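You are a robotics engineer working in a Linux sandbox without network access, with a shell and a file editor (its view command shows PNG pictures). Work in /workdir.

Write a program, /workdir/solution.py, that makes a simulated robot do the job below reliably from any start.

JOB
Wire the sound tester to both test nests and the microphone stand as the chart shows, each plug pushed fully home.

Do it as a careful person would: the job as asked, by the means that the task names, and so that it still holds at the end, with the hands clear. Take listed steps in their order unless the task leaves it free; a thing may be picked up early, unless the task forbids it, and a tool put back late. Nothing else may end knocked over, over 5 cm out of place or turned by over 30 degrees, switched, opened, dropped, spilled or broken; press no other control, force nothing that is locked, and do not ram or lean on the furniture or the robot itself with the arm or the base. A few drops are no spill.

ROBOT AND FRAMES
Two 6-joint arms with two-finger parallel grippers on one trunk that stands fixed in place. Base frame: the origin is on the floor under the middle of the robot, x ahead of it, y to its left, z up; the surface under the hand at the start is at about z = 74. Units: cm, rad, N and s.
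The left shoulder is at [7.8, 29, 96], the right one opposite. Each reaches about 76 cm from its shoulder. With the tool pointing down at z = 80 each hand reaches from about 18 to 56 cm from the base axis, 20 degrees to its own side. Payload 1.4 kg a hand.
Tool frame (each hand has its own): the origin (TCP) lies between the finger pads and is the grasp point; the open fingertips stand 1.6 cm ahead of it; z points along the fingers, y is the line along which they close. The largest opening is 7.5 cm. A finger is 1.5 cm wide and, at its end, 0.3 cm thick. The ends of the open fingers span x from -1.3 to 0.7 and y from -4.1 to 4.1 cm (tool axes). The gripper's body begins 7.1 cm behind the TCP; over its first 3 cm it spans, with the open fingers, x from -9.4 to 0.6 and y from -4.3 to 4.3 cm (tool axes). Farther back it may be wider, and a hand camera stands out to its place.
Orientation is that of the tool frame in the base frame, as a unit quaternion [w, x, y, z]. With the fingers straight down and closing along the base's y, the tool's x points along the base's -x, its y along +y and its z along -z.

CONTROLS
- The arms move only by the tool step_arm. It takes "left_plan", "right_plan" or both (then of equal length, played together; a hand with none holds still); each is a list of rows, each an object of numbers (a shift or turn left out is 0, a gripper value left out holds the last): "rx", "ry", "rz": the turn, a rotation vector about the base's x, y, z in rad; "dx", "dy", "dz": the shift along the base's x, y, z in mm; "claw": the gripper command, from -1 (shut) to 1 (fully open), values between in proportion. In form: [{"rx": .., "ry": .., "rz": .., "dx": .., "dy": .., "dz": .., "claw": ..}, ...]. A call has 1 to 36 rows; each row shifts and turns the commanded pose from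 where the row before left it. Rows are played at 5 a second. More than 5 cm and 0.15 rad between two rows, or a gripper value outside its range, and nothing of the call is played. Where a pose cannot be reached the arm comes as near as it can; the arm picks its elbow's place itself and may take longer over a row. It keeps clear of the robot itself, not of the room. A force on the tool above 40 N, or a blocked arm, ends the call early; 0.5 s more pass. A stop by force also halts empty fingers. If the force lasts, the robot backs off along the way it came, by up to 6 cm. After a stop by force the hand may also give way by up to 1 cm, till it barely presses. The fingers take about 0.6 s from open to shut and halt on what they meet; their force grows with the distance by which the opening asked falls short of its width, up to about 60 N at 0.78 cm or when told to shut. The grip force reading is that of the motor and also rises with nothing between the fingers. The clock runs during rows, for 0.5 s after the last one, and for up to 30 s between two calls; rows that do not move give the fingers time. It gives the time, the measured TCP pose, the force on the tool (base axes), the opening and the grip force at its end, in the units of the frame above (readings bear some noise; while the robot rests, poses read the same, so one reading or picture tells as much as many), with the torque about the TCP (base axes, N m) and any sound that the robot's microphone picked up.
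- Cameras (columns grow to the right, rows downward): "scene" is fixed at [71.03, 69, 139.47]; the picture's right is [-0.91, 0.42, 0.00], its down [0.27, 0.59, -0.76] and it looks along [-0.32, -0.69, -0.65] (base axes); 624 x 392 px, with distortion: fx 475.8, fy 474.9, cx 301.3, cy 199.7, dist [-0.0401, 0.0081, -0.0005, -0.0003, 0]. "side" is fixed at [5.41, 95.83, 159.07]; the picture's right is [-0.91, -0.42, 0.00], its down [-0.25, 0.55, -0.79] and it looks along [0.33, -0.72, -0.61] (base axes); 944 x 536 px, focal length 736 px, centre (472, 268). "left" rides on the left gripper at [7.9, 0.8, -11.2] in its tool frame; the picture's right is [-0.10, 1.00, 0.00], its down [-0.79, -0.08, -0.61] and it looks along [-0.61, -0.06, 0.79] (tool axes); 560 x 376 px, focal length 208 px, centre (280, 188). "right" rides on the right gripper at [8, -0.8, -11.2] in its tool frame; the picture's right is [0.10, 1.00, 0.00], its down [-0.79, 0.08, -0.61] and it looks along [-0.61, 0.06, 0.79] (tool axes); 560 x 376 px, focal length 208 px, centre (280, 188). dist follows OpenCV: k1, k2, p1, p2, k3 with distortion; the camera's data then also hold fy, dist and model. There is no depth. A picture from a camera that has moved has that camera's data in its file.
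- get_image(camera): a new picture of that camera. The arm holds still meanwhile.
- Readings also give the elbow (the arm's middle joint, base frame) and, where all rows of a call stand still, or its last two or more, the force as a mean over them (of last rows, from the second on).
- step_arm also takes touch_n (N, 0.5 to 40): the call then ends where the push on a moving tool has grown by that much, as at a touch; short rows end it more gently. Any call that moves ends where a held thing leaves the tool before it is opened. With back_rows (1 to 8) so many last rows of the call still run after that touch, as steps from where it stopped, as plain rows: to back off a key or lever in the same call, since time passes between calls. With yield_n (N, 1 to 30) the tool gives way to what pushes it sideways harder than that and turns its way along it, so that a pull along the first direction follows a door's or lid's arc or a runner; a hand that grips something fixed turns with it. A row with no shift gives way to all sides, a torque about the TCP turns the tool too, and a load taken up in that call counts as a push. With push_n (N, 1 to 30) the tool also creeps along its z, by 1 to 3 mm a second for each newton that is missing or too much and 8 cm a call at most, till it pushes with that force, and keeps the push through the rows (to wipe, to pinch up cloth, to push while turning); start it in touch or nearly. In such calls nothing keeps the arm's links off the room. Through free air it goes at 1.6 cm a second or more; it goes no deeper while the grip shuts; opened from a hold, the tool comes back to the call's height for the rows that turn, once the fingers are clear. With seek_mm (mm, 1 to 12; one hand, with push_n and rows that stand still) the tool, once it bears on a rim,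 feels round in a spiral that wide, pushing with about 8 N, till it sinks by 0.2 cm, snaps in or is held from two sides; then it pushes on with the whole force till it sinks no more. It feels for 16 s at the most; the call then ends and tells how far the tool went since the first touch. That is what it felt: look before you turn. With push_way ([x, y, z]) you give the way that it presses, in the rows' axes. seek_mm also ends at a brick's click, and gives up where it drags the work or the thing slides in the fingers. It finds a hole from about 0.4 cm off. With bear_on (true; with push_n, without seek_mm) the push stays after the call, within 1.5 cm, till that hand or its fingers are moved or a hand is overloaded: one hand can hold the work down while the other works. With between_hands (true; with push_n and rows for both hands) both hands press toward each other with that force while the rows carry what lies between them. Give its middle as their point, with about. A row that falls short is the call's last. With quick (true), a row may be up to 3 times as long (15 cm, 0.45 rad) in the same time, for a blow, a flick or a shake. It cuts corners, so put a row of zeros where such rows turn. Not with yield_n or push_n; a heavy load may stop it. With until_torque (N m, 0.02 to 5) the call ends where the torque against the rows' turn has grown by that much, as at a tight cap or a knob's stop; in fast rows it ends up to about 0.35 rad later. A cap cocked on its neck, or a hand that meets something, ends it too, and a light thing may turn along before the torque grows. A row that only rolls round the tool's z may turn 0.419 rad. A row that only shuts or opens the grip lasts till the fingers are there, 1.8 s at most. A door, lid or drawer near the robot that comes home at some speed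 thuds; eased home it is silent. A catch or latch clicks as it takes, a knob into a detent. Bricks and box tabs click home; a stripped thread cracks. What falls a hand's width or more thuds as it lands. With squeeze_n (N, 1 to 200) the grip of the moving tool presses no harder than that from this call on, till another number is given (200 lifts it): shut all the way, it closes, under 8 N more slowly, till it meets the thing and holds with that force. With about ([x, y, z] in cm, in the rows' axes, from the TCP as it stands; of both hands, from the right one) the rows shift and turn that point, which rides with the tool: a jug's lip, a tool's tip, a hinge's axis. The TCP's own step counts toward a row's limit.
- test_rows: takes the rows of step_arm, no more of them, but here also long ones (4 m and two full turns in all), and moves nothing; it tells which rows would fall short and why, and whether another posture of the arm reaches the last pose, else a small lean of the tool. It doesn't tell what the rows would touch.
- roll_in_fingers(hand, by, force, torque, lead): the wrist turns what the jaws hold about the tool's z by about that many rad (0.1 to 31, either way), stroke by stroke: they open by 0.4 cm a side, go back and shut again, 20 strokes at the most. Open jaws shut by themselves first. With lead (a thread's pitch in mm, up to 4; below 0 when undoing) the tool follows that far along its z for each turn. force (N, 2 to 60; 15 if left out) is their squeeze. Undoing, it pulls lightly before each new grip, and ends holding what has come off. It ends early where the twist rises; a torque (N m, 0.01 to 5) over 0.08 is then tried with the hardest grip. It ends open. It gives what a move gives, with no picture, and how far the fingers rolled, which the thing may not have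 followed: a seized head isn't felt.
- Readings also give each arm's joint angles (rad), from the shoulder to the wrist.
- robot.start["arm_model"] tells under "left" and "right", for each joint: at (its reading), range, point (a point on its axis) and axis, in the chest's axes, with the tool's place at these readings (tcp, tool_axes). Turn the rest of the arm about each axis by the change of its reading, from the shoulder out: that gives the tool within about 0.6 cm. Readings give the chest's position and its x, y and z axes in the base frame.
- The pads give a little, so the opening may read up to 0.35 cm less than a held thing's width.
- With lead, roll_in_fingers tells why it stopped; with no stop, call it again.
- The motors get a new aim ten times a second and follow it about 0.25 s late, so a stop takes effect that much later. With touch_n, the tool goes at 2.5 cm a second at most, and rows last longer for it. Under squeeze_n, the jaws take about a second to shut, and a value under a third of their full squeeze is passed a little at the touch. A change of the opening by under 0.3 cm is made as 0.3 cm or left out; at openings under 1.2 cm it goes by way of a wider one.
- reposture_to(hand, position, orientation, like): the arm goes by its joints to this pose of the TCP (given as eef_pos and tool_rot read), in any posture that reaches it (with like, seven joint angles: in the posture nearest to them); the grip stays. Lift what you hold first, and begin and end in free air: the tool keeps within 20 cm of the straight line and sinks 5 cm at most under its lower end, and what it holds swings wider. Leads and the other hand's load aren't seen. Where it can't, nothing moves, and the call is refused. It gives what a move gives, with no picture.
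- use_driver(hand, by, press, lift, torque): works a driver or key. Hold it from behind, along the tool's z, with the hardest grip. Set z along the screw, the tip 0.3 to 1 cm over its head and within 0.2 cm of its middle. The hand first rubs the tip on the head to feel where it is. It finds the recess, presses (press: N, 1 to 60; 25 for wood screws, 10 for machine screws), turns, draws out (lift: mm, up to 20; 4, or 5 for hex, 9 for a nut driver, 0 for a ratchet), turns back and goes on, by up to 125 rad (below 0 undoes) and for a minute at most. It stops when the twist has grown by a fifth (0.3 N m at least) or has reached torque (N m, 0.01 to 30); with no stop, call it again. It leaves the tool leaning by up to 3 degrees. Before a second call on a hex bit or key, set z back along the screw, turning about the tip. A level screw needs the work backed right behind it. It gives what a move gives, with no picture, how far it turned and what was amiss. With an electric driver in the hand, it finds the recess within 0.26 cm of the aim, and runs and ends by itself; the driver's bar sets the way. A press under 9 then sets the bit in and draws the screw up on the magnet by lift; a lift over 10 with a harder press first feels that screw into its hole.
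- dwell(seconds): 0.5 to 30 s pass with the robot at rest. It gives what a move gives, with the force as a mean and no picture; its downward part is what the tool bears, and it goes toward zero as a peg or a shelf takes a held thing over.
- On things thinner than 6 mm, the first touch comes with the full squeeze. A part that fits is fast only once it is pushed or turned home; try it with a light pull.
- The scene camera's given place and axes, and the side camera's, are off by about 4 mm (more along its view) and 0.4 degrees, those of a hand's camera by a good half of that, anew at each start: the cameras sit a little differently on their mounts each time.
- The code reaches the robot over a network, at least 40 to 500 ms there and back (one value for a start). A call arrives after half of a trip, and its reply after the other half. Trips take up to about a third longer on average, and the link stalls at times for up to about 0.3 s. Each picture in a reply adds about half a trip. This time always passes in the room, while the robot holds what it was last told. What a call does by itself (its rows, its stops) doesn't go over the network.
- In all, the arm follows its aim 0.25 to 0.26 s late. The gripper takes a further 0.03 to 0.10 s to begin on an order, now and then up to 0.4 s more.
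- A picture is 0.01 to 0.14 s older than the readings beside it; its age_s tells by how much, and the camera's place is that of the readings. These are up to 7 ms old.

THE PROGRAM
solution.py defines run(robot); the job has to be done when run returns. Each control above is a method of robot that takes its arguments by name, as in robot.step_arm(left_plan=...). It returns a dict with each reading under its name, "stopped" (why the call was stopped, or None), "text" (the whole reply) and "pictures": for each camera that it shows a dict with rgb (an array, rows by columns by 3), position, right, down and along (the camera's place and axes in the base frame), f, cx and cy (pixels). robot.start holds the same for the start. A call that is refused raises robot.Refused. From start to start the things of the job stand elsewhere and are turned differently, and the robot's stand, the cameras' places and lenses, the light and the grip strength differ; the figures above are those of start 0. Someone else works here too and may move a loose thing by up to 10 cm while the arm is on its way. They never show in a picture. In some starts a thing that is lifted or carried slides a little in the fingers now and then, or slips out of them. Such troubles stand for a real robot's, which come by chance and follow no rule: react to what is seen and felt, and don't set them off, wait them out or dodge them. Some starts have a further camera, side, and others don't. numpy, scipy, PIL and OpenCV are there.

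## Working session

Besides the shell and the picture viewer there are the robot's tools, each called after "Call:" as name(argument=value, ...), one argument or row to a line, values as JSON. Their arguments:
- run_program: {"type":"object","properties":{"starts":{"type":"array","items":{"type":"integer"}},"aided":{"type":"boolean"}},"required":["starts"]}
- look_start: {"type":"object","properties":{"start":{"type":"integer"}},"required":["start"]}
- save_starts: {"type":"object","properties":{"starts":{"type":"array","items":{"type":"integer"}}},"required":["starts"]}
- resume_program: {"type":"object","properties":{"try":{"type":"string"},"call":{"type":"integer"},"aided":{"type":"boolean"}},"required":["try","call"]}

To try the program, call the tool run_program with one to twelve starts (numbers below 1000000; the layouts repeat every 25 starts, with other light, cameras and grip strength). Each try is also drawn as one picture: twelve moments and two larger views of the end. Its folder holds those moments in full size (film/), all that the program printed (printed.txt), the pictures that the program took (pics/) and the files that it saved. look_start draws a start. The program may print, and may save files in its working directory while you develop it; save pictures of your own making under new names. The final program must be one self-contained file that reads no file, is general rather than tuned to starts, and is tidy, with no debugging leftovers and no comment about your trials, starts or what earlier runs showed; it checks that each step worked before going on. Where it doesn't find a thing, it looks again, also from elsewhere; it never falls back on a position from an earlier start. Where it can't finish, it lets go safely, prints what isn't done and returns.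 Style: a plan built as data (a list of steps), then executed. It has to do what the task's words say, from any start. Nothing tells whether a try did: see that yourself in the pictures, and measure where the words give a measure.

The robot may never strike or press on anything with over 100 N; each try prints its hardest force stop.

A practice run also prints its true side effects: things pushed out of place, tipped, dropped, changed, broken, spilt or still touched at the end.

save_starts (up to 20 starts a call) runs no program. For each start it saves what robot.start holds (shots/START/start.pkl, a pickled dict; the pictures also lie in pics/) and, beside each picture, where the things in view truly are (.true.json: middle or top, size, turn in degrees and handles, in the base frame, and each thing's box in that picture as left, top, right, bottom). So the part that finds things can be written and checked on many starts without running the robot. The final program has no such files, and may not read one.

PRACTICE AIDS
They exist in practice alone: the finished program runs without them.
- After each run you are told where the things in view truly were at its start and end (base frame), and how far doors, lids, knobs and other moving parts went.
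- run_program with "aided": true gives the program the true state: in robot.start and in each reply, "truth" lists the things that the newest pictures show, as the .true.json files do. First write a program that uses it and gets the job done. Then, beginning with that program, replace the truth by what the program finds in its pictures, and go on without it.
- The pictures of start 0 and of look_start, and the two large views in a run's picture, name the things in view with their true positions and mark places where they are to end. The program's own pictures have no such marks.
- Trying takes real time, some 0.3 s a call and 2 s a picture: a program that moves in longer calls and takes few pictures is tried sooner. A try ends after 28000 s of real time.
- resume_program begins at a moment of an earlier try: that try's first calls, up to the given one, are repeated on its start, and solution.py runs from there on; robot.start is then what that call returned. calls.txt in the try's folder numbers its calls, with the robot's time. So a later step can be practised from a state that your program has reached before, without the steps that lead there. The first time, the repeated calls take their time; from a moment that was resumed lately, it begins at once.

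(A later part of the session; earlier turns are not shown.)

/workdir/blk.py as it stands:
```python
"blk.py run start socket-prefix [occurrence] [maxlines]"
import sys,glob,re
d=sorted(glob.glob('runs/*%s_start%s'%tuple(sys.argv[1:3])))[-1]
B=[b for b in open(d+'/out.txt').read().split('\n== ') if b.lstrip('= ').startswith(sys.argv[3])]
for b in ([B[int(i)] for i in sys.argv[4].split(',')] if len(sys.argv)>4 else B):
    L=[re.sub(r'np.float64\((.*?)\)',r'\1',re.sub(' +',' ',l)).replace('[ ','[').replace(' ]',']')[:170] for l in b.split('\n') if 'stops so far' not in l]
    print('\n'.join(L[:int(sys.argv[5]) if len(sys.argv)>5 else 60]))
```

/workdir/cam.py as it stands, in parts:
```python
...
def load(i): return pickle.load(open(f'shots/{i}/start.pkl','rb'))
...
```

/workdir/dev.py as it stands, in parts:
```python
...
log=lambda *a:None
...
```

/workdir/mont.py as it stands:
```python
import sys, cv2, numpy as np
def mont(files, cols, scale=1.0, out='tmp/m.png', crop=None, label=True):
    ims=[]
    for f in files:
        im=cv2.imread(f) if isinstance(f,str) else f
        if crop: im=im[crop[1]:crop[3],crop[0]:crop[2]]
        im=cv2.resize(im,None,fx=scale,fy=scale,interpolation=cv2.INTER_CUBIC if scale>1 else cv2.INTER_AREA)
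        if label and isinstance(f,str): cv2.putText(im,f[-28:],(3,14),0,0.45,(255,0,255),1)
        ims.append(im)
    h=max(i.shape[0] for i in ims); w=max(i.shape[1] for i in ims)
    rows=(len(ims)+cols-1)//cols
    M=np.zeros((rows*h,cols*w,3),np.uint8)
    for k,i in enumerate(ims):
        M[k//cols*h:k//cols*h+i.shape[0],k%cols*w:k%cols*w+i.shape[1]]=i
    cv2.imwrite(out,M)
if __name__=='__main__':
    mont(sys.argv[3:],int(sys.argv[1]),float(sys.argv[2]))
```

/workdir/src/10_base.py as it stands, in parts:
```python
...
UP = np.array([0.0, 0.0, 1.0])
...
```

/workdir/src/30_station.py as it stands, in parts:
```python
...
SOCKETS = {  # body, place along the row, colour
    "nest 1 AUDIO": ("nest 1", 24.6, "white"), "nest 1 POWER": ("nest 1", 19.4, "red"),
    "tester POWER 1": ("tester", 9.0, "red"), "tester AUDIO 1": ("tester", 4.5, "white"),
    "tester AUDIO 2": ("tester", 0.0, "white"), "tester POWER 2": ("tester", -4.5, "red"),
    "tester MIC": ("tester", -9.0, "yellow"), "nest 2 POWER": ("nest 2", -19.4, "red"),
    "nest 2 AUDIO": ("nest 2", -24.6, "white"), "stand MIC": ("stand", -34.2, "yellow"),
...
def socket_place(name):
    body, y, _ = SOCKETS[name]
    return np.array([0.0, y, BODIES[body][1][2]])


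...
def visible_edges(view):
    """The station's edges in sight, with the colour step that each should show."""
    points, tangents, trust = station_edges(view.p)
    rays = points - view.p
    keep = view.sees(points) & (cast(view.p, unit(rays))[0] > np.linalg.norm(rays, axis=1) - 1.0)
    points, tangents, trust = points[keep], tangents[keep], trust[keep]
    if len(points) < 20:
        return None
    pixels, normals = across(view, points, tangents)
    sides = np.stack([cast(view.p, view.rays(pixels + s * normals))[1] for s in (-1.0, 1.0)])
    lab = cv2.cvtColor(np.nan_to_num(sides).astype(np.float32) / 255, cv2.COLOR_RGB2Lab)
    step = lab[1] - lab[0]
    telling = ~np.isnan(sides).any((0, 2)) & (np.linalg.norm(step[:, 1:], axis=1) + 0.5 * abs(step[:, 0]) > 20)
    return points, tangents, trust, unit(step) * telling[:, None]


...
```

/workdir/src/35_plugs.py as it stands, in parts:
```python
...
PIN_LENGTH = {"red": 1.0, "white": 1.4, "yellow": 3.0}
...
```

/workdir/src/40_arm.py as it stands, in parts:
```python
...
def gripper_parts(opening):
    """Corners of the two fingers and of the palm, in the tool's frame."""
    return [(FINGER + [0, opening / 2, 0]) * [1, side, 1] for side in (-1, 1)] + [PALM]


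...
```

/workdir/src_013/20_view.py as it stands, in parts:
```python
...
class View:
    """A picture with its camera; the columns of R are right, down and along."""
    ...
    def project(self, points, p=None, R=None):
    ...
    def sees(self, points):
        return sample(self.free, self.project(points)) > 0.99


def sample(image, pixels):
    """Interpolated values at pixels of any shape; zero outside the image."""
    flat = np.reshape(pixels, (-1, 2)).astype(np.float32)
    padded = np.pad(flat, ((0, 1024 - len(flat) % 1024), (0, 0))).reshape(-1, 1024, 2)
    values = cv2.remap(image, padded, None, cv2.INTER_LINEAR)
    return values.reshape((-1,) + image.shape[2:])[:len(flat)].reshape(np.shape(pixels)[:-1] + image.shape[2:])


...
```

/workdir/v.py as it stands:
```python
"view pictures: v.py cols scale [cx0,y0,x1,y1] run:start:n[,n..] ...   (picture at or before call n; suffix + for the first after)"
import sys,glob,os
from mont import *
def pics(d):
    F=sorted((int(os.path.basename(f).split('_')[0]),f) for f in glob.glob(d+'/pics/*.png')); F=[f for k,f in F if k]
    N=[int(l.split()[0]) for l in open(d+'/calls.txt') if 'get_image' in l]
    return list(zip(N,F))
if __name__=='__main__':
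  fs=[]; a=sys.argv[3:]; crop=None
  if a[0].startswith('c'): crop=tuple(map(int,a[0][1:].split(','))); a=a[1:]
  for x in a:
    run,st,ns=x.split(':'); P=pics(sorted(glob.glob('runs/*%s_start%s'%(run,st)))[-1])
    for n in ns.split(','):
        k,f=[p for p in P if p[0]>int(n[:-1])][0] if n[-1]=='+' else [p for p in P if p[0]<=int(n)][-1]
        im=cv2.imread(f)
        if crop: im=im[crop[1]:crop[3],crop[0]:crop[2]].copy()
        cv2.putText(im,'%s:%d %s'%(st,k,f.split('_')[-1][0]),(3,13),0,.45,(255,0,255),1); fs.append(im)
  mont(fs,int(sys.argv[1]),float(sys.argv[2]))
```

```bash
cd /workdir && python3 blk.py 015 21 'tester POWER 2' | tail -22; echo; python3 blk.py 015 0 'nest 1 POWER' | tail -14;  echo; python3 blk.py 015 0 'tester POWER 2' | tail -14; python3 blk.py 015 15 'tester POWER 1' 0 | tail -26
```

```text
tester POWER 2 t=287 crowd [0.]
 inspect [0.81, 0.83] [True, True] #169 r(-22.4,-15.5,9)1.04 err [0.03 0.01 0.15] 0 tilt 90 est 90.7
 roll left -0.3 False #169 r(-22.4,-15.5,9)1.04 err [0.03 0.01 0.15] 0 tilt 90 est 90.7
 above #172 r(-22.5,-15.3,8)0.88 err [0.01 0.17 0.15] -1 tilt 90 est 90.7 crowd 0.00
 contact [-0.02 -0.08 0.24] [2.5, -0.7, 9.5] rise 0.15 open 2.42
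 shut 1.10
 before #184 q0.76 r beta 16.3 (15.9) mid [0.01 1.2] ([-0.1 1.41]) op 1.10 edge [-1.8 4.64] F [5. 4. 0.] gap 0.00
 pressed #190 q0.71 r beta 35.5 (15.9) mid [-0.05 1.13] ([-0.1 1.41]) op 1.16 edge [-2.38 -0.39] F [-0. -1. -6.] gap 0.05
 F 0 q0.78 seen [-5.75 0.01 3.09] #194 sh 0.00 e37 op 1.08 rd [-5.75 0.01 3.09] F [3. -1. -2.] rot [0.5 1.2 -0.4] | true-est [-0.21 -0.03 0.01] tilt 3
 after #194 q0.78 r beta 30.0 (30.0) mid [-0. 1.18] ([-0.1 1.36]) op 1.08
 F 0 q0.77 seen [0.12 -0.05 2.17] #196 sh 0.00 e45 op 1.08 rd [0.12 -0.05 2.17] F [-3. -0. 1.] rot [-0.1 -0.7 -0.] | true-est [-0.23 0.08 0.03] tilt 5
 F 0 q0.75 seen [0.11 0.02 1.05] #198 sh 0.00 e38 op 1.08 rd [0.11 0.02 1.05] F [-3. 0. 2.] rot [-0. -0.3 0.2] | true-est [-0.24 0. 0.05] tilt 5
 peck -0.00 from [0.12 -0.02 0.44]
 F 6 q0.70 seen [-0.07 0.02 -0.41] #201 sh 0.00 e38 op 1.08 rd [-0.17 -0.13 -0.59] F [1. 0. 7.] rot [-0.2 -0.1 0.1] | true-est [-0.15 -0.06 0.01] tilt 5
 push 9 [-0.21 -0.19 -0.84] [-3. -1. 12.]
 TEXT 203 heard: snap
 push 12 [-0.34 -0.29 -1.35] [-4. -0. 15.]
 push 12 [-0.35 -0.25 -1.38] [-6. -0. 18.]
 snapped True 12
 survey 1 [0.86] #211 w (-21,-5,-31)1.0 (-19,-1,-32)0.9 | w (-17,4,26)0.9 (-20,8,25)0.9 | r (-22,26,16)1.0 (-23,31,14)1.0

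 F 0 q0.74 seen [0.11 0.16 1.8] #440 sh 0.13 e30 op 1.07 rd [0.11 0.16 1.8] F [-4. 0. 1.] rot [0. -0.2 0.] | true-est [-0.22 0.03 -0.] tilt 3
 F 0 q0.75 seen [0.03 0.17 1.08] #442 sh 0.13 e30 op 1.07 rd [0.03 0.17 1.08] F [1. -0. 2.] rot [0.1 -0.4 0.] | true-est [-0.23 0.01 0.02] tilt 3
 F 0 q0.76 seen [0.08 0.17 1.11] #444 sh 0.13 e30 op 1.07 rd [0.08 0.17 1.11] F [-2. -0. -1.] rot [0.3 -0.4 0.3] | true-est [-0.18 0.03 -0.01] tilt 3
 F 0 q0.74 seen [0.09 -0.24 1.1] #446 sh 0.13 e29 op 1.07 rd [0.09 -0.24 1.1] F [-3. -1. -0.] rot [-0.1 -0.3 -0.4] | true-est [-0.16 0.03 0.] tilt 3
 F 0 q0.77 seen [-0.03 0.06 0.97] #448 sh 0.13 e30 op 1.07 rd [-0.03 0.06 0.97] F [-0. -0. -0.] rot [0.1 0.1 -0.] | true-est [-0.19 0.03 0.03] tilt 2
 peck -0.00 from [-0.12 0.12 0.04]
 F 6 q0.60 seen [0.08 -0.01 -0.41] #451 sh 0.13 e30 op 1.07 rd [-0.02 0.17 -0.53] F [-3. -0. 6.] rot [-0. 0. -0.2] | true-est [-0.18 -0. 0.01] tilt 3
 push 9 [-0.11 0.06 -0.84] [-3. 0. 13.]
 push 9 [-0.06 0.2 -1.05] [-5. -1. 12.]
 TEXT 454 heard: snap
 push 12 [-0.24 0.07 -1.38] [-6. 1. 16.]
 push 12 [-0.22 0.15 -1.41] [-10. -1. 21.]
 snapped True 12
 survey 1 [0.82] #461 r (-13,24,-17)1.0

 pressed #192 q0.75 r beta 31.7 (-0.3) mid [-0.03 0.84] ([0.03 0.86]) op 1.15 edge [-2.66 -0.71] F [2. 1. -3.] gap 0.05
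 F 0 q0.81 seen [-5.89 0.11 3.22] #196 sh 0.03 e54 op 1.04 rd [-5.89 0.11 3.22] F [4. -0. -2.] rot [0.3 1.5 0.1] | true-est [0.16 0.01 -0.02] tilt 0
 after #196 q0.81 r beta 30.0 (30.0) mid [-0.02 0.91] ([0.03 0.75]) op 1.04
 F 0 q0.76 seen [0.25 -0.01 2.27] #198 sh 0.03 e56 op 1.04 rd [0.25 -0.01 2.27] F [-4. -0. 0.] rot [0.1 -0.9 0.1] | true-est [0.15 -0.01 0.03] tilt 2
 F 0 q0.78 seen [0.08 -0.11 0.93] #200 sh 0.05 e40 op 1.04 rd [0.08 -0.11 0.93] F [0. -1. 1.] rot [-0.1 -0.1 -0.1] | true-est [0.2 0.04 0.07] tilt 2
 F 0 q0.75 seen [-0.06 -0.03 0.84] #202 sh 0.03 e39 op 1.04 rd [-0.06 -0.03 0.84] F [2. -0. -0.] rot [0. 0.1 -0.3] | true-est [0.19 0. -0.04] tilt 1
 peck -0.00 from [0.15 -0.06 0.45]
 F 6 q0.71 seen [-0.22 0.05 -0.41] #205 sh 0.03 e39 op 1.07 rd [-0.28 -0.12 -0.63] F [-0. 1. 8.] rot [-0.2 0.4 0.] | true-est [0.2 -0.06 0.01] tilt 1
 push 9 [-0.31 -0.14 -0.87] [-3. 0. 13.]
 TEXT 207 heard: snap
 push 12 [-0.51 -0.1 -1.45] [-1. 0. 14.]
 push 12 [-0.47 -0.14 -1.46] [-6. -0. 18.]
 snapped True 12
 survey 1 [0.85] #215 w (-22,-7,-29)0.9 (-20,-2,-28)0.9 | w (-21,4,-7)0.9 (-20,9,-7)0.9 | r (-11,30,-27)1.0 (-13,25,-27)1.0
 before #605 q0.70 r beta -0.4 (-0.8) mid [-0.15 1.05] ([-0.18 0.9]) op 1.05 edge [-2.39 4.06] F [7. 2. -1.] gap 0.00
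 pressed #613 q0.66 r beta 36.9 (-0.8) mid [-0.19 0.82] ([-0.18 0.9]) op 1.15 edge [-2.85 -0.83] F [2. 1. -7.] gap 0.12
 F 0 q0.63 seen [-5.8 0.17 0.77] #617 sh 0.08 e37 op 1.08 rd [-5.81 0.17 0.77] F [3. -1. -2.] rot [-0.3 3.2 -1.1] | true-est [0.15 0.14 0.03] tilt 4
 after #617 q0.63 r beta 30.0 (30.0) mid [-0.22 0.94] ([-0.18 0.8]) op 1.08
 F 0 q0.62 seen [0.18 0.11 1.5] #619 sh 0.08 e43 op 1.08 rd [0.18 0.12 1.5] F [-5. 0. 1.] rot [-0.4 -0.1 -0.9] | true-est [-0.04 0.05 0.] tilt 7
 F 0 q0.60 seen [0.24 0.03 0.93] #621 sh 0.03 e44 op 1.08 rd [0.24 0.03 0.93] F [1. 0. 2.] rot [-0.2 -0.2 -0.2] | true-est [0.04 0.1 -0.03] tilt 7
 peck -0.00 from [0.2 -0.03 0.36]
 F 6 q0.62 seen [0.06 -0.06 -0.05] #624 sh 0.03 e44 op 1.08 rd [-0.08 0.08 -0.26] F [0. -0. 7.] rot [-0.1 -0.5 0.] | true-est [0.04 0.1 0.05] tilt 7
 F 0 q0.61 seen [-0.22 -0.04 0.34] #628 sh 0.13 e32 op 1.08 rd [-0.22 -0.04 0.34] F [3. 0. -1.] rot [-0. 0.4 -0.2] | true-est [-0.02 0.03 0.06] tilt 6
 peck -0.15 from [0.07 -0.01 0.55]
 F 6 q0.59 seen [-0.36 -0.06 -0.32] #631 sh 0.13 e32 op 1.08 rd [-0.5 -0.13 -0.64] F [1. 0. 5.] rot [0.1 -0. -0.3] | true-est [0.05 0.01 0.12] tilt 7
 F10 q0.53 seen [-0.61 -0.07 -0.68] #633 sh 0.13 e32 op 1.08 rd [-0.61 -0.07 -0.93] F [1. -1. 9.] rot [-0.1 0.7 -0.6] | true-est [0.27 0.01 0.63] tilt 7
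 push 9 [-0.6 -0.33 -0.9] [0. -0. 10.]
 push 12 [-0.74 -0.05 -1.12] [-2. -1. 12.]
 push 15 [-0.9 -0.15 -1.37] [1. -1. 16.]
 push 18 [-1.09 -0.15 -1.62] [-2. -0. 19.]
 push 21 [-1.1 -0.16 -1.74] [-4. -0. 22.]
 push 24 [-1.26 -0.19 -2.16] [-5. -0. 23.]
 push 24 [-1.29 -0.18 -2.39] [-7. 0. 24.]
 push 27 [-1.26 -0.19 -2.46] [-11. -1. 28.]
 push 30 [-1.21 -0.2 -2.67] [-7. -1. 28.]
 snapped False 30
 SETBACK the plug doesn't snap in
STOP 644 stopped in row 9 (left hand): the force on the tool passed its limit at 42 N (the readings are from after the 
 TEXT 644 stopped in row 9 (left hand): the force on the tool passed its limit at 42 N (the readings are from after the stop); the commanded pose is now the measured one
 survey 6 [0.7, 0.85, 0.85, 0.78, 0.76, 0.72] #661 r (-22,18,14)0.0
```

```bash
cd /workdir && python3 blk.py 015 21 'tester POWER 1' 1 | tail -24; python3 blk.py 015 0 'tester MIC' 0 | tail -16; python3 v.py 2 1.2 015:21:674,678,681+
```

```text
 pressed #646 q0.75 r beta 16.6 (0.1) mid [-0.27 0.9] ([-0.27 0.91]) op 1.16 edge [-2.18 0.78] F [-0. 0. -11.] gap 0.68
 pressed #648 q0.73 r beta 16.8 (0.1) mid [-0.26 0.99] ([-0.27 0.91]) op 1.16 edge [-2.17 0.76] F [4. 2. -12.] gap 0.66
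 before #652 q0.71 r beta 16.4 (14.6) mid [-0.31 0.97] ([-0.27 0.86]) op 1.08 edge [-2.36 2.73] F [-4. -3. 0.] gap 0.00
 pressed #657 q0.68 r beta 30.8 (14.6) mid [-0.26 0.66] ([-0.27 0.86]) op 1.16 edge [-2.09 -0.07] F [1. 0. -3.] gap 0.05
 F 0 q0.70 seen [-5.98 0.08 4.07] #661 sh -0.02 e56 op 1.08 rd [-5.98 0.08 4.07] F [-1. -1. 3.] rot [0.2 0.3 -0.3] | true-est [-0.14 0.07 0.03] tilt 0
 after #661 q0.70 r beta 30.0 (30.0) mid [-0.25 0.65] ([-0.27 0.81]) op 1.08
 F 0 q0.58 seen [0.05 -0.18 1.86] #663 sh -0.05 e48 op 1.08 rd [0.05 -0.18 1.86] F [-2. 1. 2.] rot [-0.4 -0.3 0.1] | true-est [-0.17 0.22 -0.06] tilt 1
 F 0 q0.53 seen [-0.07 -0.3 0.94] #665 sh -0.02 e22 op 1.08 rd [-0.07 -0.3 0.94] F [1. 0. 2.] rot [0.3 -0.4 -0.2] | true-est [-0.1 0.25 -0.04] tilt 1
 F 0 q0.53 seen [0.22 0.05 1.03] #667 sh -0.02 e26 op 1.08 rd [0.22 0.05 1.03] F [-3. 0. 1.] rot [-0.3 -0.4 0.1] | true-est [-0.14 0.07 -0.03] tilt 1
 peck -0.00 from [0.03 0.05 0.14]
 F 6 q0.58 seen [-0.03 -0.04 -0.24] #670 sh -0.02 e26 op 1.08 rd [-0.03 -0.04 -0.39] F [1. -1. 6.] rot [-0.6 0. 0.] | true-est [0.03 0.01 0.09] tilt 1
 F10 q0.49 seen [-0.19 -0.08 -0.47] #672 sh -0.02 e26 op 1.08 rd [-0.19 -0.08 -0.72] F [-0. -1. 11.] rot [-0.6 0.4 0.] | true-est [0.18 0.05 0.22] tilt 1
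 push 9 [-0.1 -0.31 -0.7] [-3. -1. 12.]
 push 12 [-0.24 -0.1 -1.] [-6. -1. 17.]
 push 15 [-0.35 -0.18 -1.14] [-5. -1. 19.]
 push 18 [-0.54 -0.2 -1.48] [-6. -0. 22.]
 push 18 [-0.54 -0.2 -1.6] [-6. -1. 23.]
 push 21 [-0.58 -0.19 -1.73] [-8. -1. 26.]
 push 24 [-0.61 -0.21 -1.77] [-10. -1. 28.]
 push 27 [-0.54 -0.2 -1.76] [-12. -1. 30.]
STOP 681 stopped in row 4 (left hand): the force on the tool passed its limit at 44 N (the readings are from after the 
 TEXT 681 stopped in row 4 (left hand): the force on the tool passed its limit at 44 N (the readings are from after the stop); the commanded pose is now the measured one
 SETBACK the plug doesn't snap in
 survey 1 [0.8] #693 r (-17,10,-1)0.9
 pressed #84 q0.73 y beta 28.1 (1.2) mid [0.03 0.79] ([0.02 0.9]) op 1.41 edge [-2.62 -0.62] F [-0. 1. -4.] gap 0.09
 F 0 q0.80 seen [-6.25 0.08 2.94] #88 sh -0.02 e48 op 1.33 rd [-6.25 0.08 2.94] F [3. 0. -2.] rot [-0.1 1.5 0.4] | true-est [-0.02 0.01 -0.04] tilt 4
 after #88 q0.80 y beta 30.0 (30.0) mid [0.04 0.79] ([0.02 0.8]) op 1.33
 F 0 q0.82 seen [0.16 0.06 2.3] #90 sh -0.02 e36 op 1.33 rd [0.16 0.06 2.3] F [-5. -1. 1.] rot [0.1 -1.1 0.1] | true-est [-0.04 0.03 -0.] tilt 1
 F 0 q0.84 seen [-0.1 0.06 0.89] #92 sh -0.02 e36 op 1.33 rd [-0.1 0.06 0.89] F [-4. -1. 2.] rot [0.1 0.3 0.1] | true-est [-0. -0. 0.01] tilt 3
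 peck -0.00 from [0.06 0.07 0.36]
 F 6 q0.74 seen [0.08 0.05 -0.89] #95 sh -0.02 e36 op 1.33 rd [-0.07 0.24 -1.08] F [5. -1. 3.] rot [0.2 -0. -0.] | true-est [0.06 0. -0.01] tilt 2
 push 9 [-0.16 0.4 -1.79] [-1. -1. 8.]
 push 9 [-0.18 0.2 -2.08] [-2. -0. 11.]
 push 12 [-0.35 0.32 -2.33] [-9. -0. 16.]
 push 15 [-0.43 0.42 -2.55] [2. 1. 13.]
 push 18 [-0.73 0.47 -3.53] [5. -0. 12.]
STOP 101 stopped in row 3 (right hand): the force on the tool passed its limit at 40 N (the readings are from after the
 TEXT 101 heard: snap
 TEXT 101 stopped in row 3 (right hand): the force on the tool passed its limit at 40 N (the readings are from after the stop); the commanded pose is now the measured one
 survey 1 [0.89] #106 r (-30,-10,14)1.0 (-29,-15,16)1.0 | w (-22,-7,-32)0.7 (-20,-2,-31)0.9 | w (-21,4,-7)0.9 (-20,9,-7)0.9 | r (-11,30,-26)1.0 (-13,25,-26)1.0
```

View /workdir/tmp/m.png

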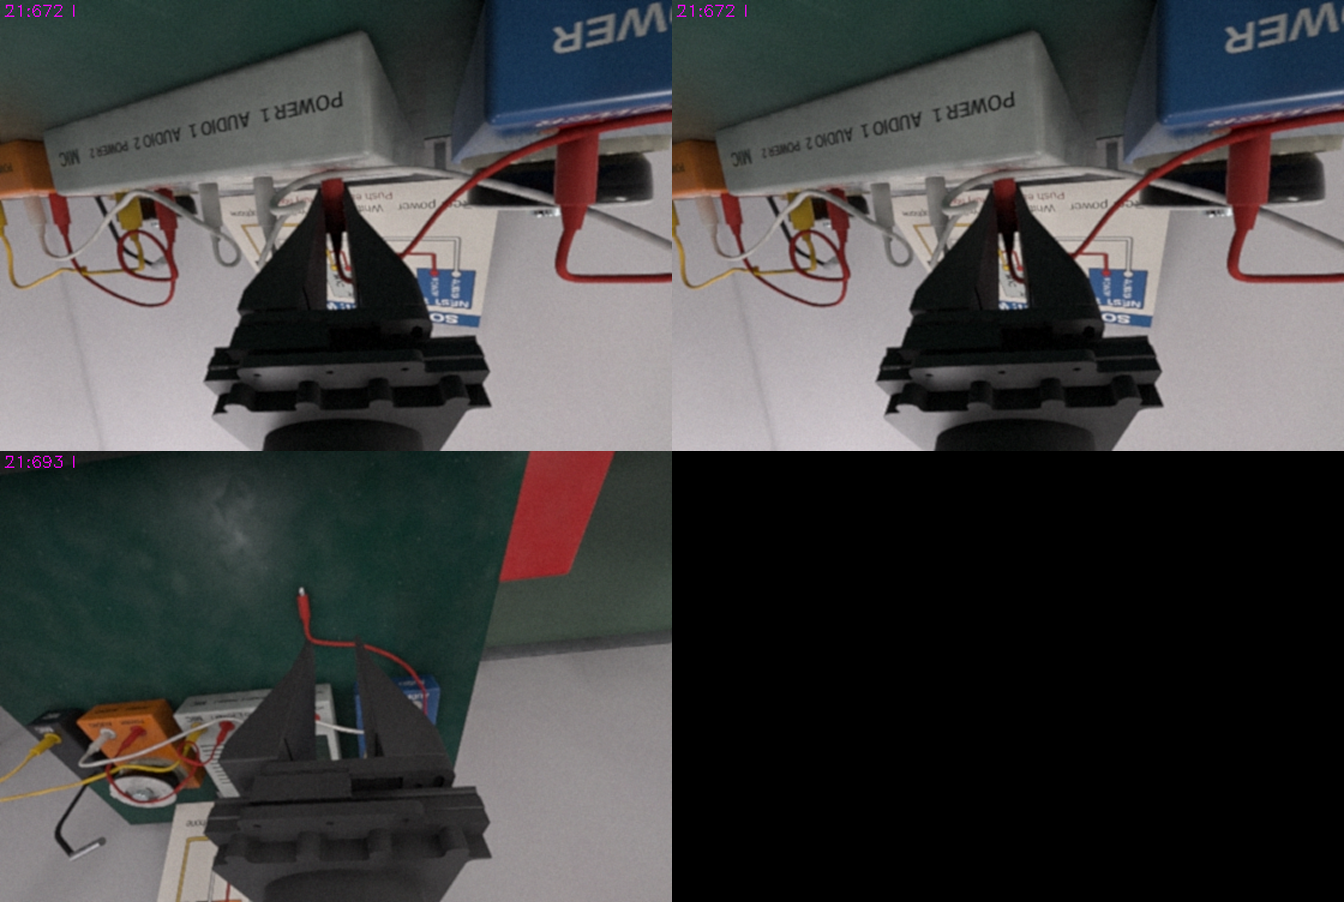

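```bash
cd /workdir && cat dev.py mont.py | head -60; grep -c final runs/01[345]_start*/out.txt | tr '\n' ' '; grep final runs/015_start0/out.txt | head -3
```

```text
import glob, pickle, json, numpy as np
np.set_printoptions(precision=2,suppress=True,linewidth=220)
log=lambda *a:None
for _f in sorted(glob.glob('/workdir/src/*.py')): exec(compile(open(_f).read(),_f,'exec'))
from mont import mont
from cam import load, truth
def origin(i):
    t=[x for x in truth(i) if 'speaker' in x['name']][0]['centre']
    return np.array([t[0]-10.8,t[1]-22 if t[1]>5 else t[1]+22,74.])
def draw(view,s=2,extra=None):
    im=cv2.resize(view.rgb[...,::-1].astype(np.uint8),None,fx=s,fy=s,interpolation=cv2.INTER_CUBIC)
    im[cv2.resize(view.free,None,fx=s,fy=s)<.5]//=2
    e=visible_edges(view)
    for P,col in (((e[0] if e else None),(255,0,255)),(extra,(0,255,0))):
        if P is not None:
            for u in view.project(P): cv2.circle(im,tuple(np.round(((u+.5)*s-.5)*8).astype(int).tolist()),7,col,-1,cv2.LINE_AA,3)
    return im
import sys, cv2, numpy as np
def mont(files, cols, scale=1.0, out='tmp/m.png', crop=None, label=True):
    ims=[]
    for f in files:
        im=cv2.imread(f) if isinstance(f,str) else f
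        if crop: im=im[crop[1]:crop[3],crop[0]:crop[2]]
        im=cv2.resize(im,None,fx=scale,fy=scale,interpolation=cv2.INTER_CUBIC if scale>1 else cv2.INTER_AREA)
        if label and isinstance(f,str): cv2.putText(im,f[-28:],(3,14),0,0.45,(255,0,255),1)
        ims.append(im)
    h=max(i.shape[0] for i in ims); w=max(i.shape[1] for i in ims)
    rows=(len(ims)+cols-1)//cols
    M=np.zeros((rows*h,cols*w,3),np.uint8)
    for k,i in enumerate(ims):
        M[k//cols*h:k//cols*h+i.shape[0],k%cols*w:k%cols*w+i.shape[1]]=i
    cv2.imwrite(out,M)
if __name__=='__main__':
    mont(sys.argv[3:],int(sys.argv[1]),float(sys.argv[2]))
runs/013_start10/out.txt:3 runs/013_start11/out.txt:3 runs/013_start12/out.txt:3 runs/013_start13/out.txt:3 runs/013_start14/out.txt:3 runs/013_start15/out.txt:3 runs/013_start16/out.txt:3 runs/013_start17/out.txt:3 runs/013_start18/out.txt:3 runs/013_start19/out.txt:3 runs/013_start20/out.txt:3 runs/013_start7/out.txt:3 runs/014_start1/out.txt:3 runs/014_start11/out.txt:3 runs/014_start12/out.txt:3 runs/014_start14/out.txt:3 runs/014_start22/out.txt:3 runs/014_start3/out.txt:3 runs/015_start0/out.txt:10 runs/015_start1/out.txt:10 runs/015_start11/out.txt:10 runs/015_start13/out.txt:9 runs/015_start15/out.txt:9 runs/015_start21/out.txt:10 runs/015_start23/out.txt:10 runs/015_start24/out.txt:10   final stand MIC 0.7178329571106095 509
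  final tester MIC 0.7341772151898734 512
  final nest 2 POWER 0.7324955116696589 514
```

```bash
cd /workdir && cat > a28.py <<'EOF'
"socket crops with truth: covered or empty"
from dev import *
import v as V, sys
D=[]
for d in sorted(glob.glob('runs/01[345]_start*')):
    K=pickle.load(open(d+'/keep.pkl','rb')); P=dict(V.pics(d))
    for k in K:
        if k['q']<.6 or k['opening']<2 or k['n'] not in P or k['o'] is None: continue
        f=P[k['n']]; data=json.load(open(f[:-4]+'.json')); data['rgb']=cv2.imread(f)[...,::-1]
        view=None
        for s,(b,y,c) in SOCKETS.items():
            pl=socket_place(s); r=k['p']-pl; dist=np.linalg.norm(r); el=np.degrees(np.arcsin(r[2]/dist))
            if dist>30 or el<25: continue
            if view is None:
                view=View(data)
                for part in gripper_parts(k['opening']): cv2.fillConvexPoly(view.free,cv2.convexHull(view.project(part,*k['mount']).astype(np.int32)),0)
                view.free=cv2.erode(view.free,np.ones((5,5))); view.p,view.R=k['p'],k['R']
            g=np.stack(np.broadcast_arrays(np.linspace(-1.5,1.5,31)[:,None],np.linspace(-1.5,1.5,31)[None],0),-1)+pl
            if not view.sees(g[9:22,9:22]).all(): continue
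            T=[np.linalg.norm(np.array(t['centre'])-k['o']-pl-UP*(4-PIN_LENGTH[c])/2) for t in k['truth'] if t['name']==c+' plug']
            D.append(dict(d=d,n=k['n'],s=s,c=c,dist=dist,el=el,dy=r[1],full=min(T+[9])<.6,rgb=sample(view.rgb,view.project(g))))
pickle.dump(D,open('tmp/sock.pkl','wb')); print(len(D),sum(x['full'] for x in D))
EOF
python3 a28.py && cat > a29.py <<'EOF'
from dev import *
D=pickle.load(open('tmp/sock.pkl','rb')); rng=np.random.default_rng(0); ims=[]
for c in ('red','white','yellow'):
    for full in (0,1):
        S=[x for x in D if x['c']==c and x['full']==full and x['dist']<24]
        print(c,full,len(S),np.percentile([x['el'] for x in S],[5,50,95]))
        ims+=[np.uint8(S[i]['rgb'][...,::-1]) for i in rng.choice(len(S),16)]
mont(ims,16,2.5)
EOF
python3 a29.py
```

```text
462 277
red 0 7 [30.39 32.91 39.29]
red 1 7 [28.35 35.18 39.35]
white 0 7 [25.94 31.8  46.7 ]
white 1 2 [27.83 28.51 29.2 ]
yellow 0 4 [35.99 39.33 47.65]
yellow 1 2 [29.37 32.07 34.76]
```

View /workdir/tmp/m.png

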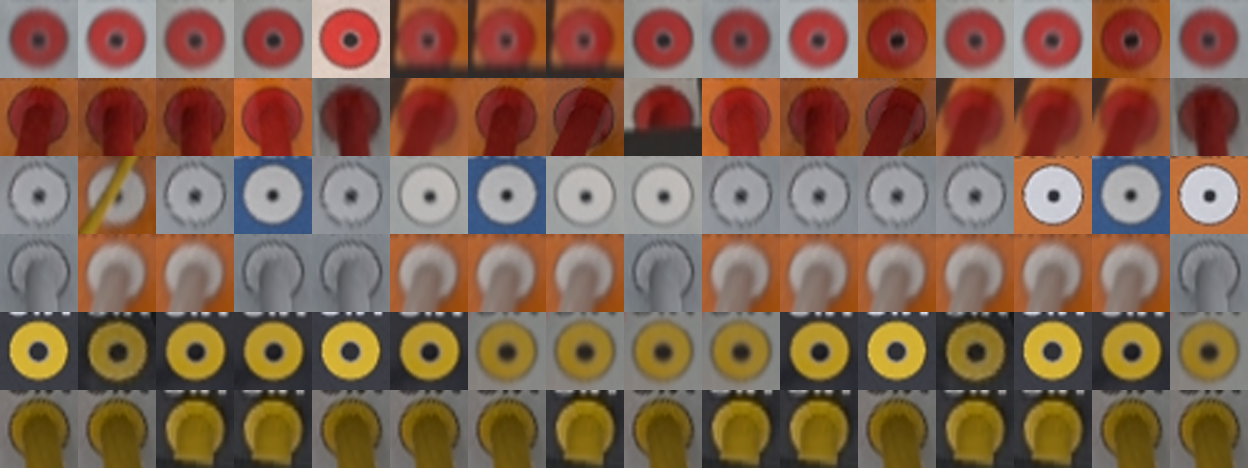

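```bash
cd /workdir && cat > a29.py <<'EOF'
from dev import *
D=pickle.load(open('tmp/sock.pkl','rb'))
def feat(x):
    red=np.log(x['rgb'][...,0]+15); best=-9
    for i in range(13,18):
        for j in range(13,18):
            ring=sample(red,np.array([[j+6.5*np.cos(a),i+6.5*np.sin(a)] for a in np.arange(12)*np.pi/6]))
            best=max(best,np.sort(ring)[1]-red[i,j])
    return best
for c in ('red','white','yellow'):
    for full in (0,1):
        S=[x for x in D if x['c']==c and x['full']==full]
        F=np.array([feat(x) for x in S]); o=np.argsort(F)[::-1 if full else 1]
        print(c,full,len(S),np.percentile(F,[0,5,50,95,100]),[(S[i]['d'][5:].replace('_start',':'),S[i]['n'],round(F[i],2),int(S[i]['dist'])) for i in o[:3]])
print(np.percentile([x['dist'] for x in D],[5,25,50,75,95]))
EOF
python3 a29.py | sed 's/np.float32//g'; python3 v.py 3 1 015:0:509,512,514,517,520,524
```

```text
red 0 86 [0.24 0.45 0.8  1.35 1.88] [('013:14', 63, (0.24), 27), ('015:15', 405, (0.36), 24), ('013:18', 123, (0.41), 29)]
red 1 142 [-0.33 -0.04  0.07  0.16  0.32] [('013:11', 328, (0.32), 29), ('014:3', 413, (0.3), 28), ('013:19', 267, (0.2), 29)]
white 0 80 [-0.03  0.5   1.01  1.62  2.  ] [('014:14', 67, (-0.03), 25), ('014:14', 542, (0.03), 25), ('013:7', 135, (0.3), 26)]
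white 1 90 [0.   0.03 0.1  0.23 0.32] [('013:17', 627, (0.32), 27), ('014:3', 520, (0.3), 28), ('015:24', 906, (0.29), 28)]
yellow 0 19 [0.03 0.48 1.14 1.49 1.78] [('013:20', 312, (0.03), 26), ('014:1', 933, (0.53), 29), ('013:15', 95, (0.87), 28)]
yellow 1 45 [-0.04 -0.01  0.03  0.1   0.14] [('015:21', 346, (0.14), 28), ('015:15', 164, (0.12), 29), ('015:24', 572, (0.1), 24)]
[23.72 26.54 27.99 28.77 29.78]
```

View /workdir/tmp/m.png

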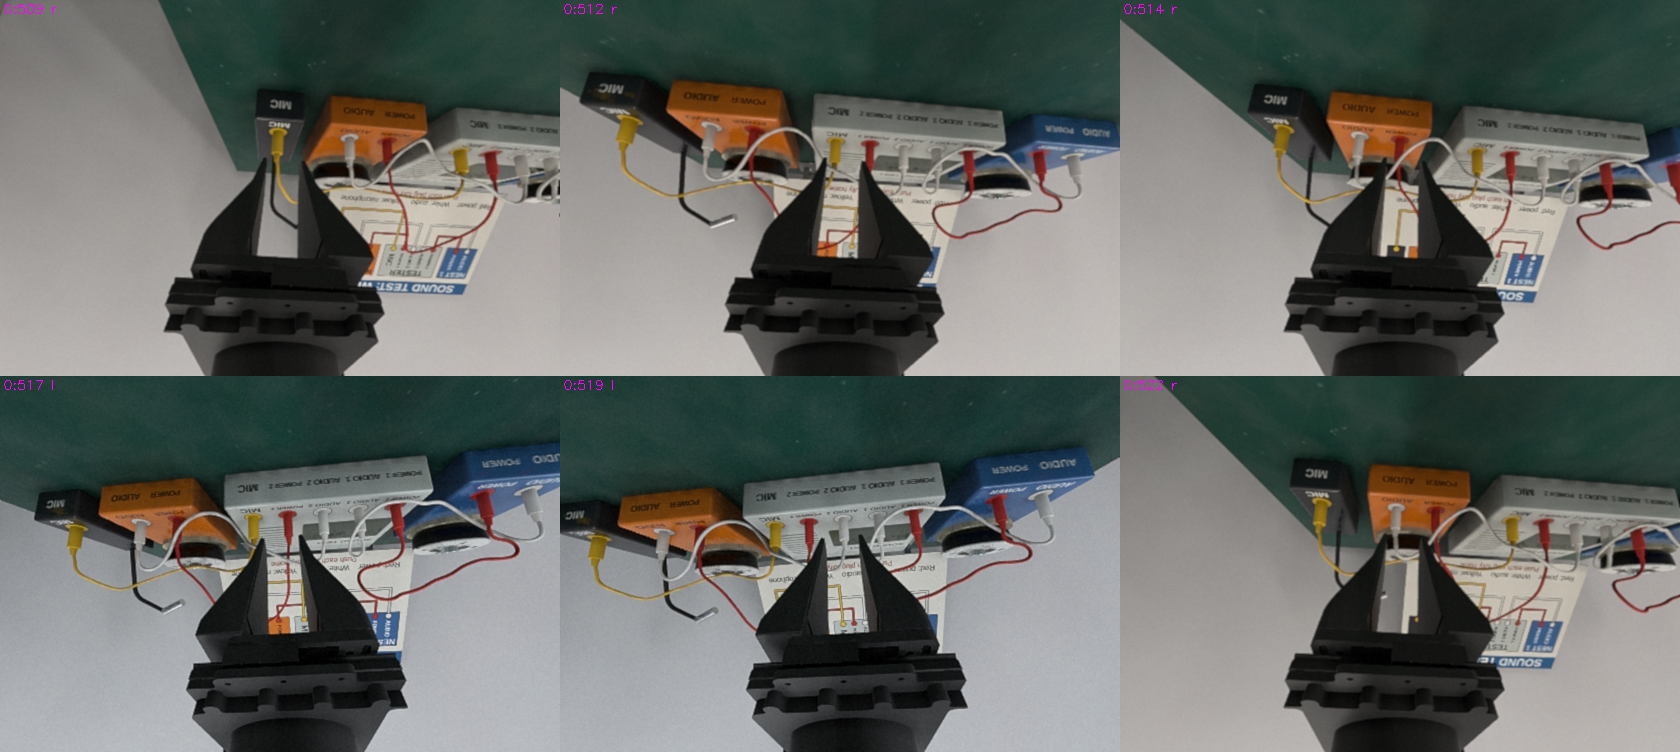

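```bash
cd /workdir && cat > a30.py <<'EOF'
import glob,re,sys,numpy as np
np.set_printoptions(precision=2,suppress=True,linewidth=200)
fl=lambda s:[float(v) for v in s.split()]
A=[]
for d in sorted(sum((glob.glob('runs/%s_start*'%r) for r in sys.argv[1:]),[])):
    for b in open(d+'/out.txt').read().split('== ')[1:]:
        P=list(re.finditer(r'pressed #(\d+) q(\S+) (\w) beta (\S+) \((\S+)\) mid \[(.*?)\] \(\[(.*?)\]\) op (\S+) edge \[(.*?)\]',b))
        for m in P:
            A.append([int(d[5:8]),m.group(3)=='y',float(m.group(4)),float(P[0].group(5)),*fl(m.group(6)),*fl(P[0].group(7)),*fl(m.group(9)),float(m.group(2))])
A=np.array(A); run,y,beta,b0,mx,mz,ex0,ez0,Ex,Ez,q=A.T
gap=(Ex+1.8)*-.749+(Ez-.18)*.663
def model(mx,mz):
    d=np.hypot(mx-Ex,mz-Ez); return np.degrees(np.arctan2(mz-Ez,mx-Ex)+np.arcsin(np.interp(d,(1.5,2.7),(.55,.22))/d))
def rep(n,e):
    print('%-12s'%n,*['%s n%d mean %.1f sd %.1f max %.0f |'%(k,s.sum(),e[s].mean(),e[s].std(),abs(e[s]).max()) for k,s in (('good',(gap<.2)&(y==0)),('yellow',(gap<.2)&(y==1)),('held',gap>=.2)) if s.any()])
rep('true M',beta-model(mx,mz)); Mz=.13+.69*ez0-.08*y
rep('est M',beta-model(ex0,Mz)); rep('regr',beta-(22.2-4.9*Ez+7*ez0+.1*b0)); rep('const',beta-30)
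g=gap<.2
for name,t in (('beta',beta),('mz',mz),('mx',mx)):
  for X in (np.c_[ez0*0+1,model(ex0,Mz)],np.c_[ez0*0+1,ez0,y],np.c_[ez0*0+1,ez0,y,Ez],np.c_[ez0*0+1,ez0,y,Ez,ex0],np.c_[ez0*0+1,ez0,y,Ez,ex0,Ex,b0]):
    w=np.linalg.lstsq(X[g],t[g],rcond=None)[0]; e=(t-X@w)[g]; print(name,w,'sd %.2f max %.2f'%(e.std(),abs(e).max()))
EOF
python3 a30.py 014 015
```

```text
true M       good n96 mean -1.2 sd 1.6 max 6 | yellow n23 mean -1.1 sd 1.0 max 4 | held n72 mean 0.2 sd 6.6 max 36 |
est M        good n96 mean -2.5 sd 3.3 max 10 | yellow n23 mean -3.8 sd 2.9 max 9 | held n72 mean 0.5 sd 6.6 max 28 |
regr         good n96 mean -0.2 sd 2.5 max 7 | yellow n23 mean -2.1 sd 3.4 max 11 | held n72 mean -7.4 sd 5.5 max 19 |
const        good n96 mean 0.2 sd 3.3 max 10 | yellow n23 mean -2.5 sd 4.2 max 10 | held n72 mean -10.9 sd 7.4 max 27 |
beta [10.55  0.59] sd 2.80 max 7.86
beta [23.97  6.21 -1.9 ] sd 3.42 max 10.37
beta [21.36  6.73 -1.77 -9.07] sd 2.42 max 6.26
beta [20.82  7.1  -1.83 -8.6  -3.5 ] sd 2.35 max 6.19
beta [ 42.99   7.2   -2.46 -17.24  -3.96  10.76   0.02] sd 2.19 max 5.63
mz [ 0.87 -0.  ] sd 0.16 max 0.56
mz [ 0.23  0.61 -0.14] sd 0.11 max 0.28
mz [ 0.22  0.62 -0.14 -0.03] sd 0.11 max 0.29
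mz [ 0.27  0.58 -0.14 -0.08  0.36] sd 0.10 max 0.24
mz [ 0.16  0.58 -0.14 -0.03  0.37 -0.05  0.  ] sd 0.09 max 0.23
mx [ 0.65 -0.02] sd 0.12 max 0.34
mx [-0.18  0.19  0.01] sd 0.14 max 0.63
mx [-0.14  0.18  0.    0.16] sd 0.14 max 0.56
mx [-0.04  0.11  0.02  0.07  0.67] sd 0.08 max 0.28
mx [ 0.91  0.11 -0.01 -0.3   0.65  0.46 -0.  ] sd 0.07 max 0.28
```

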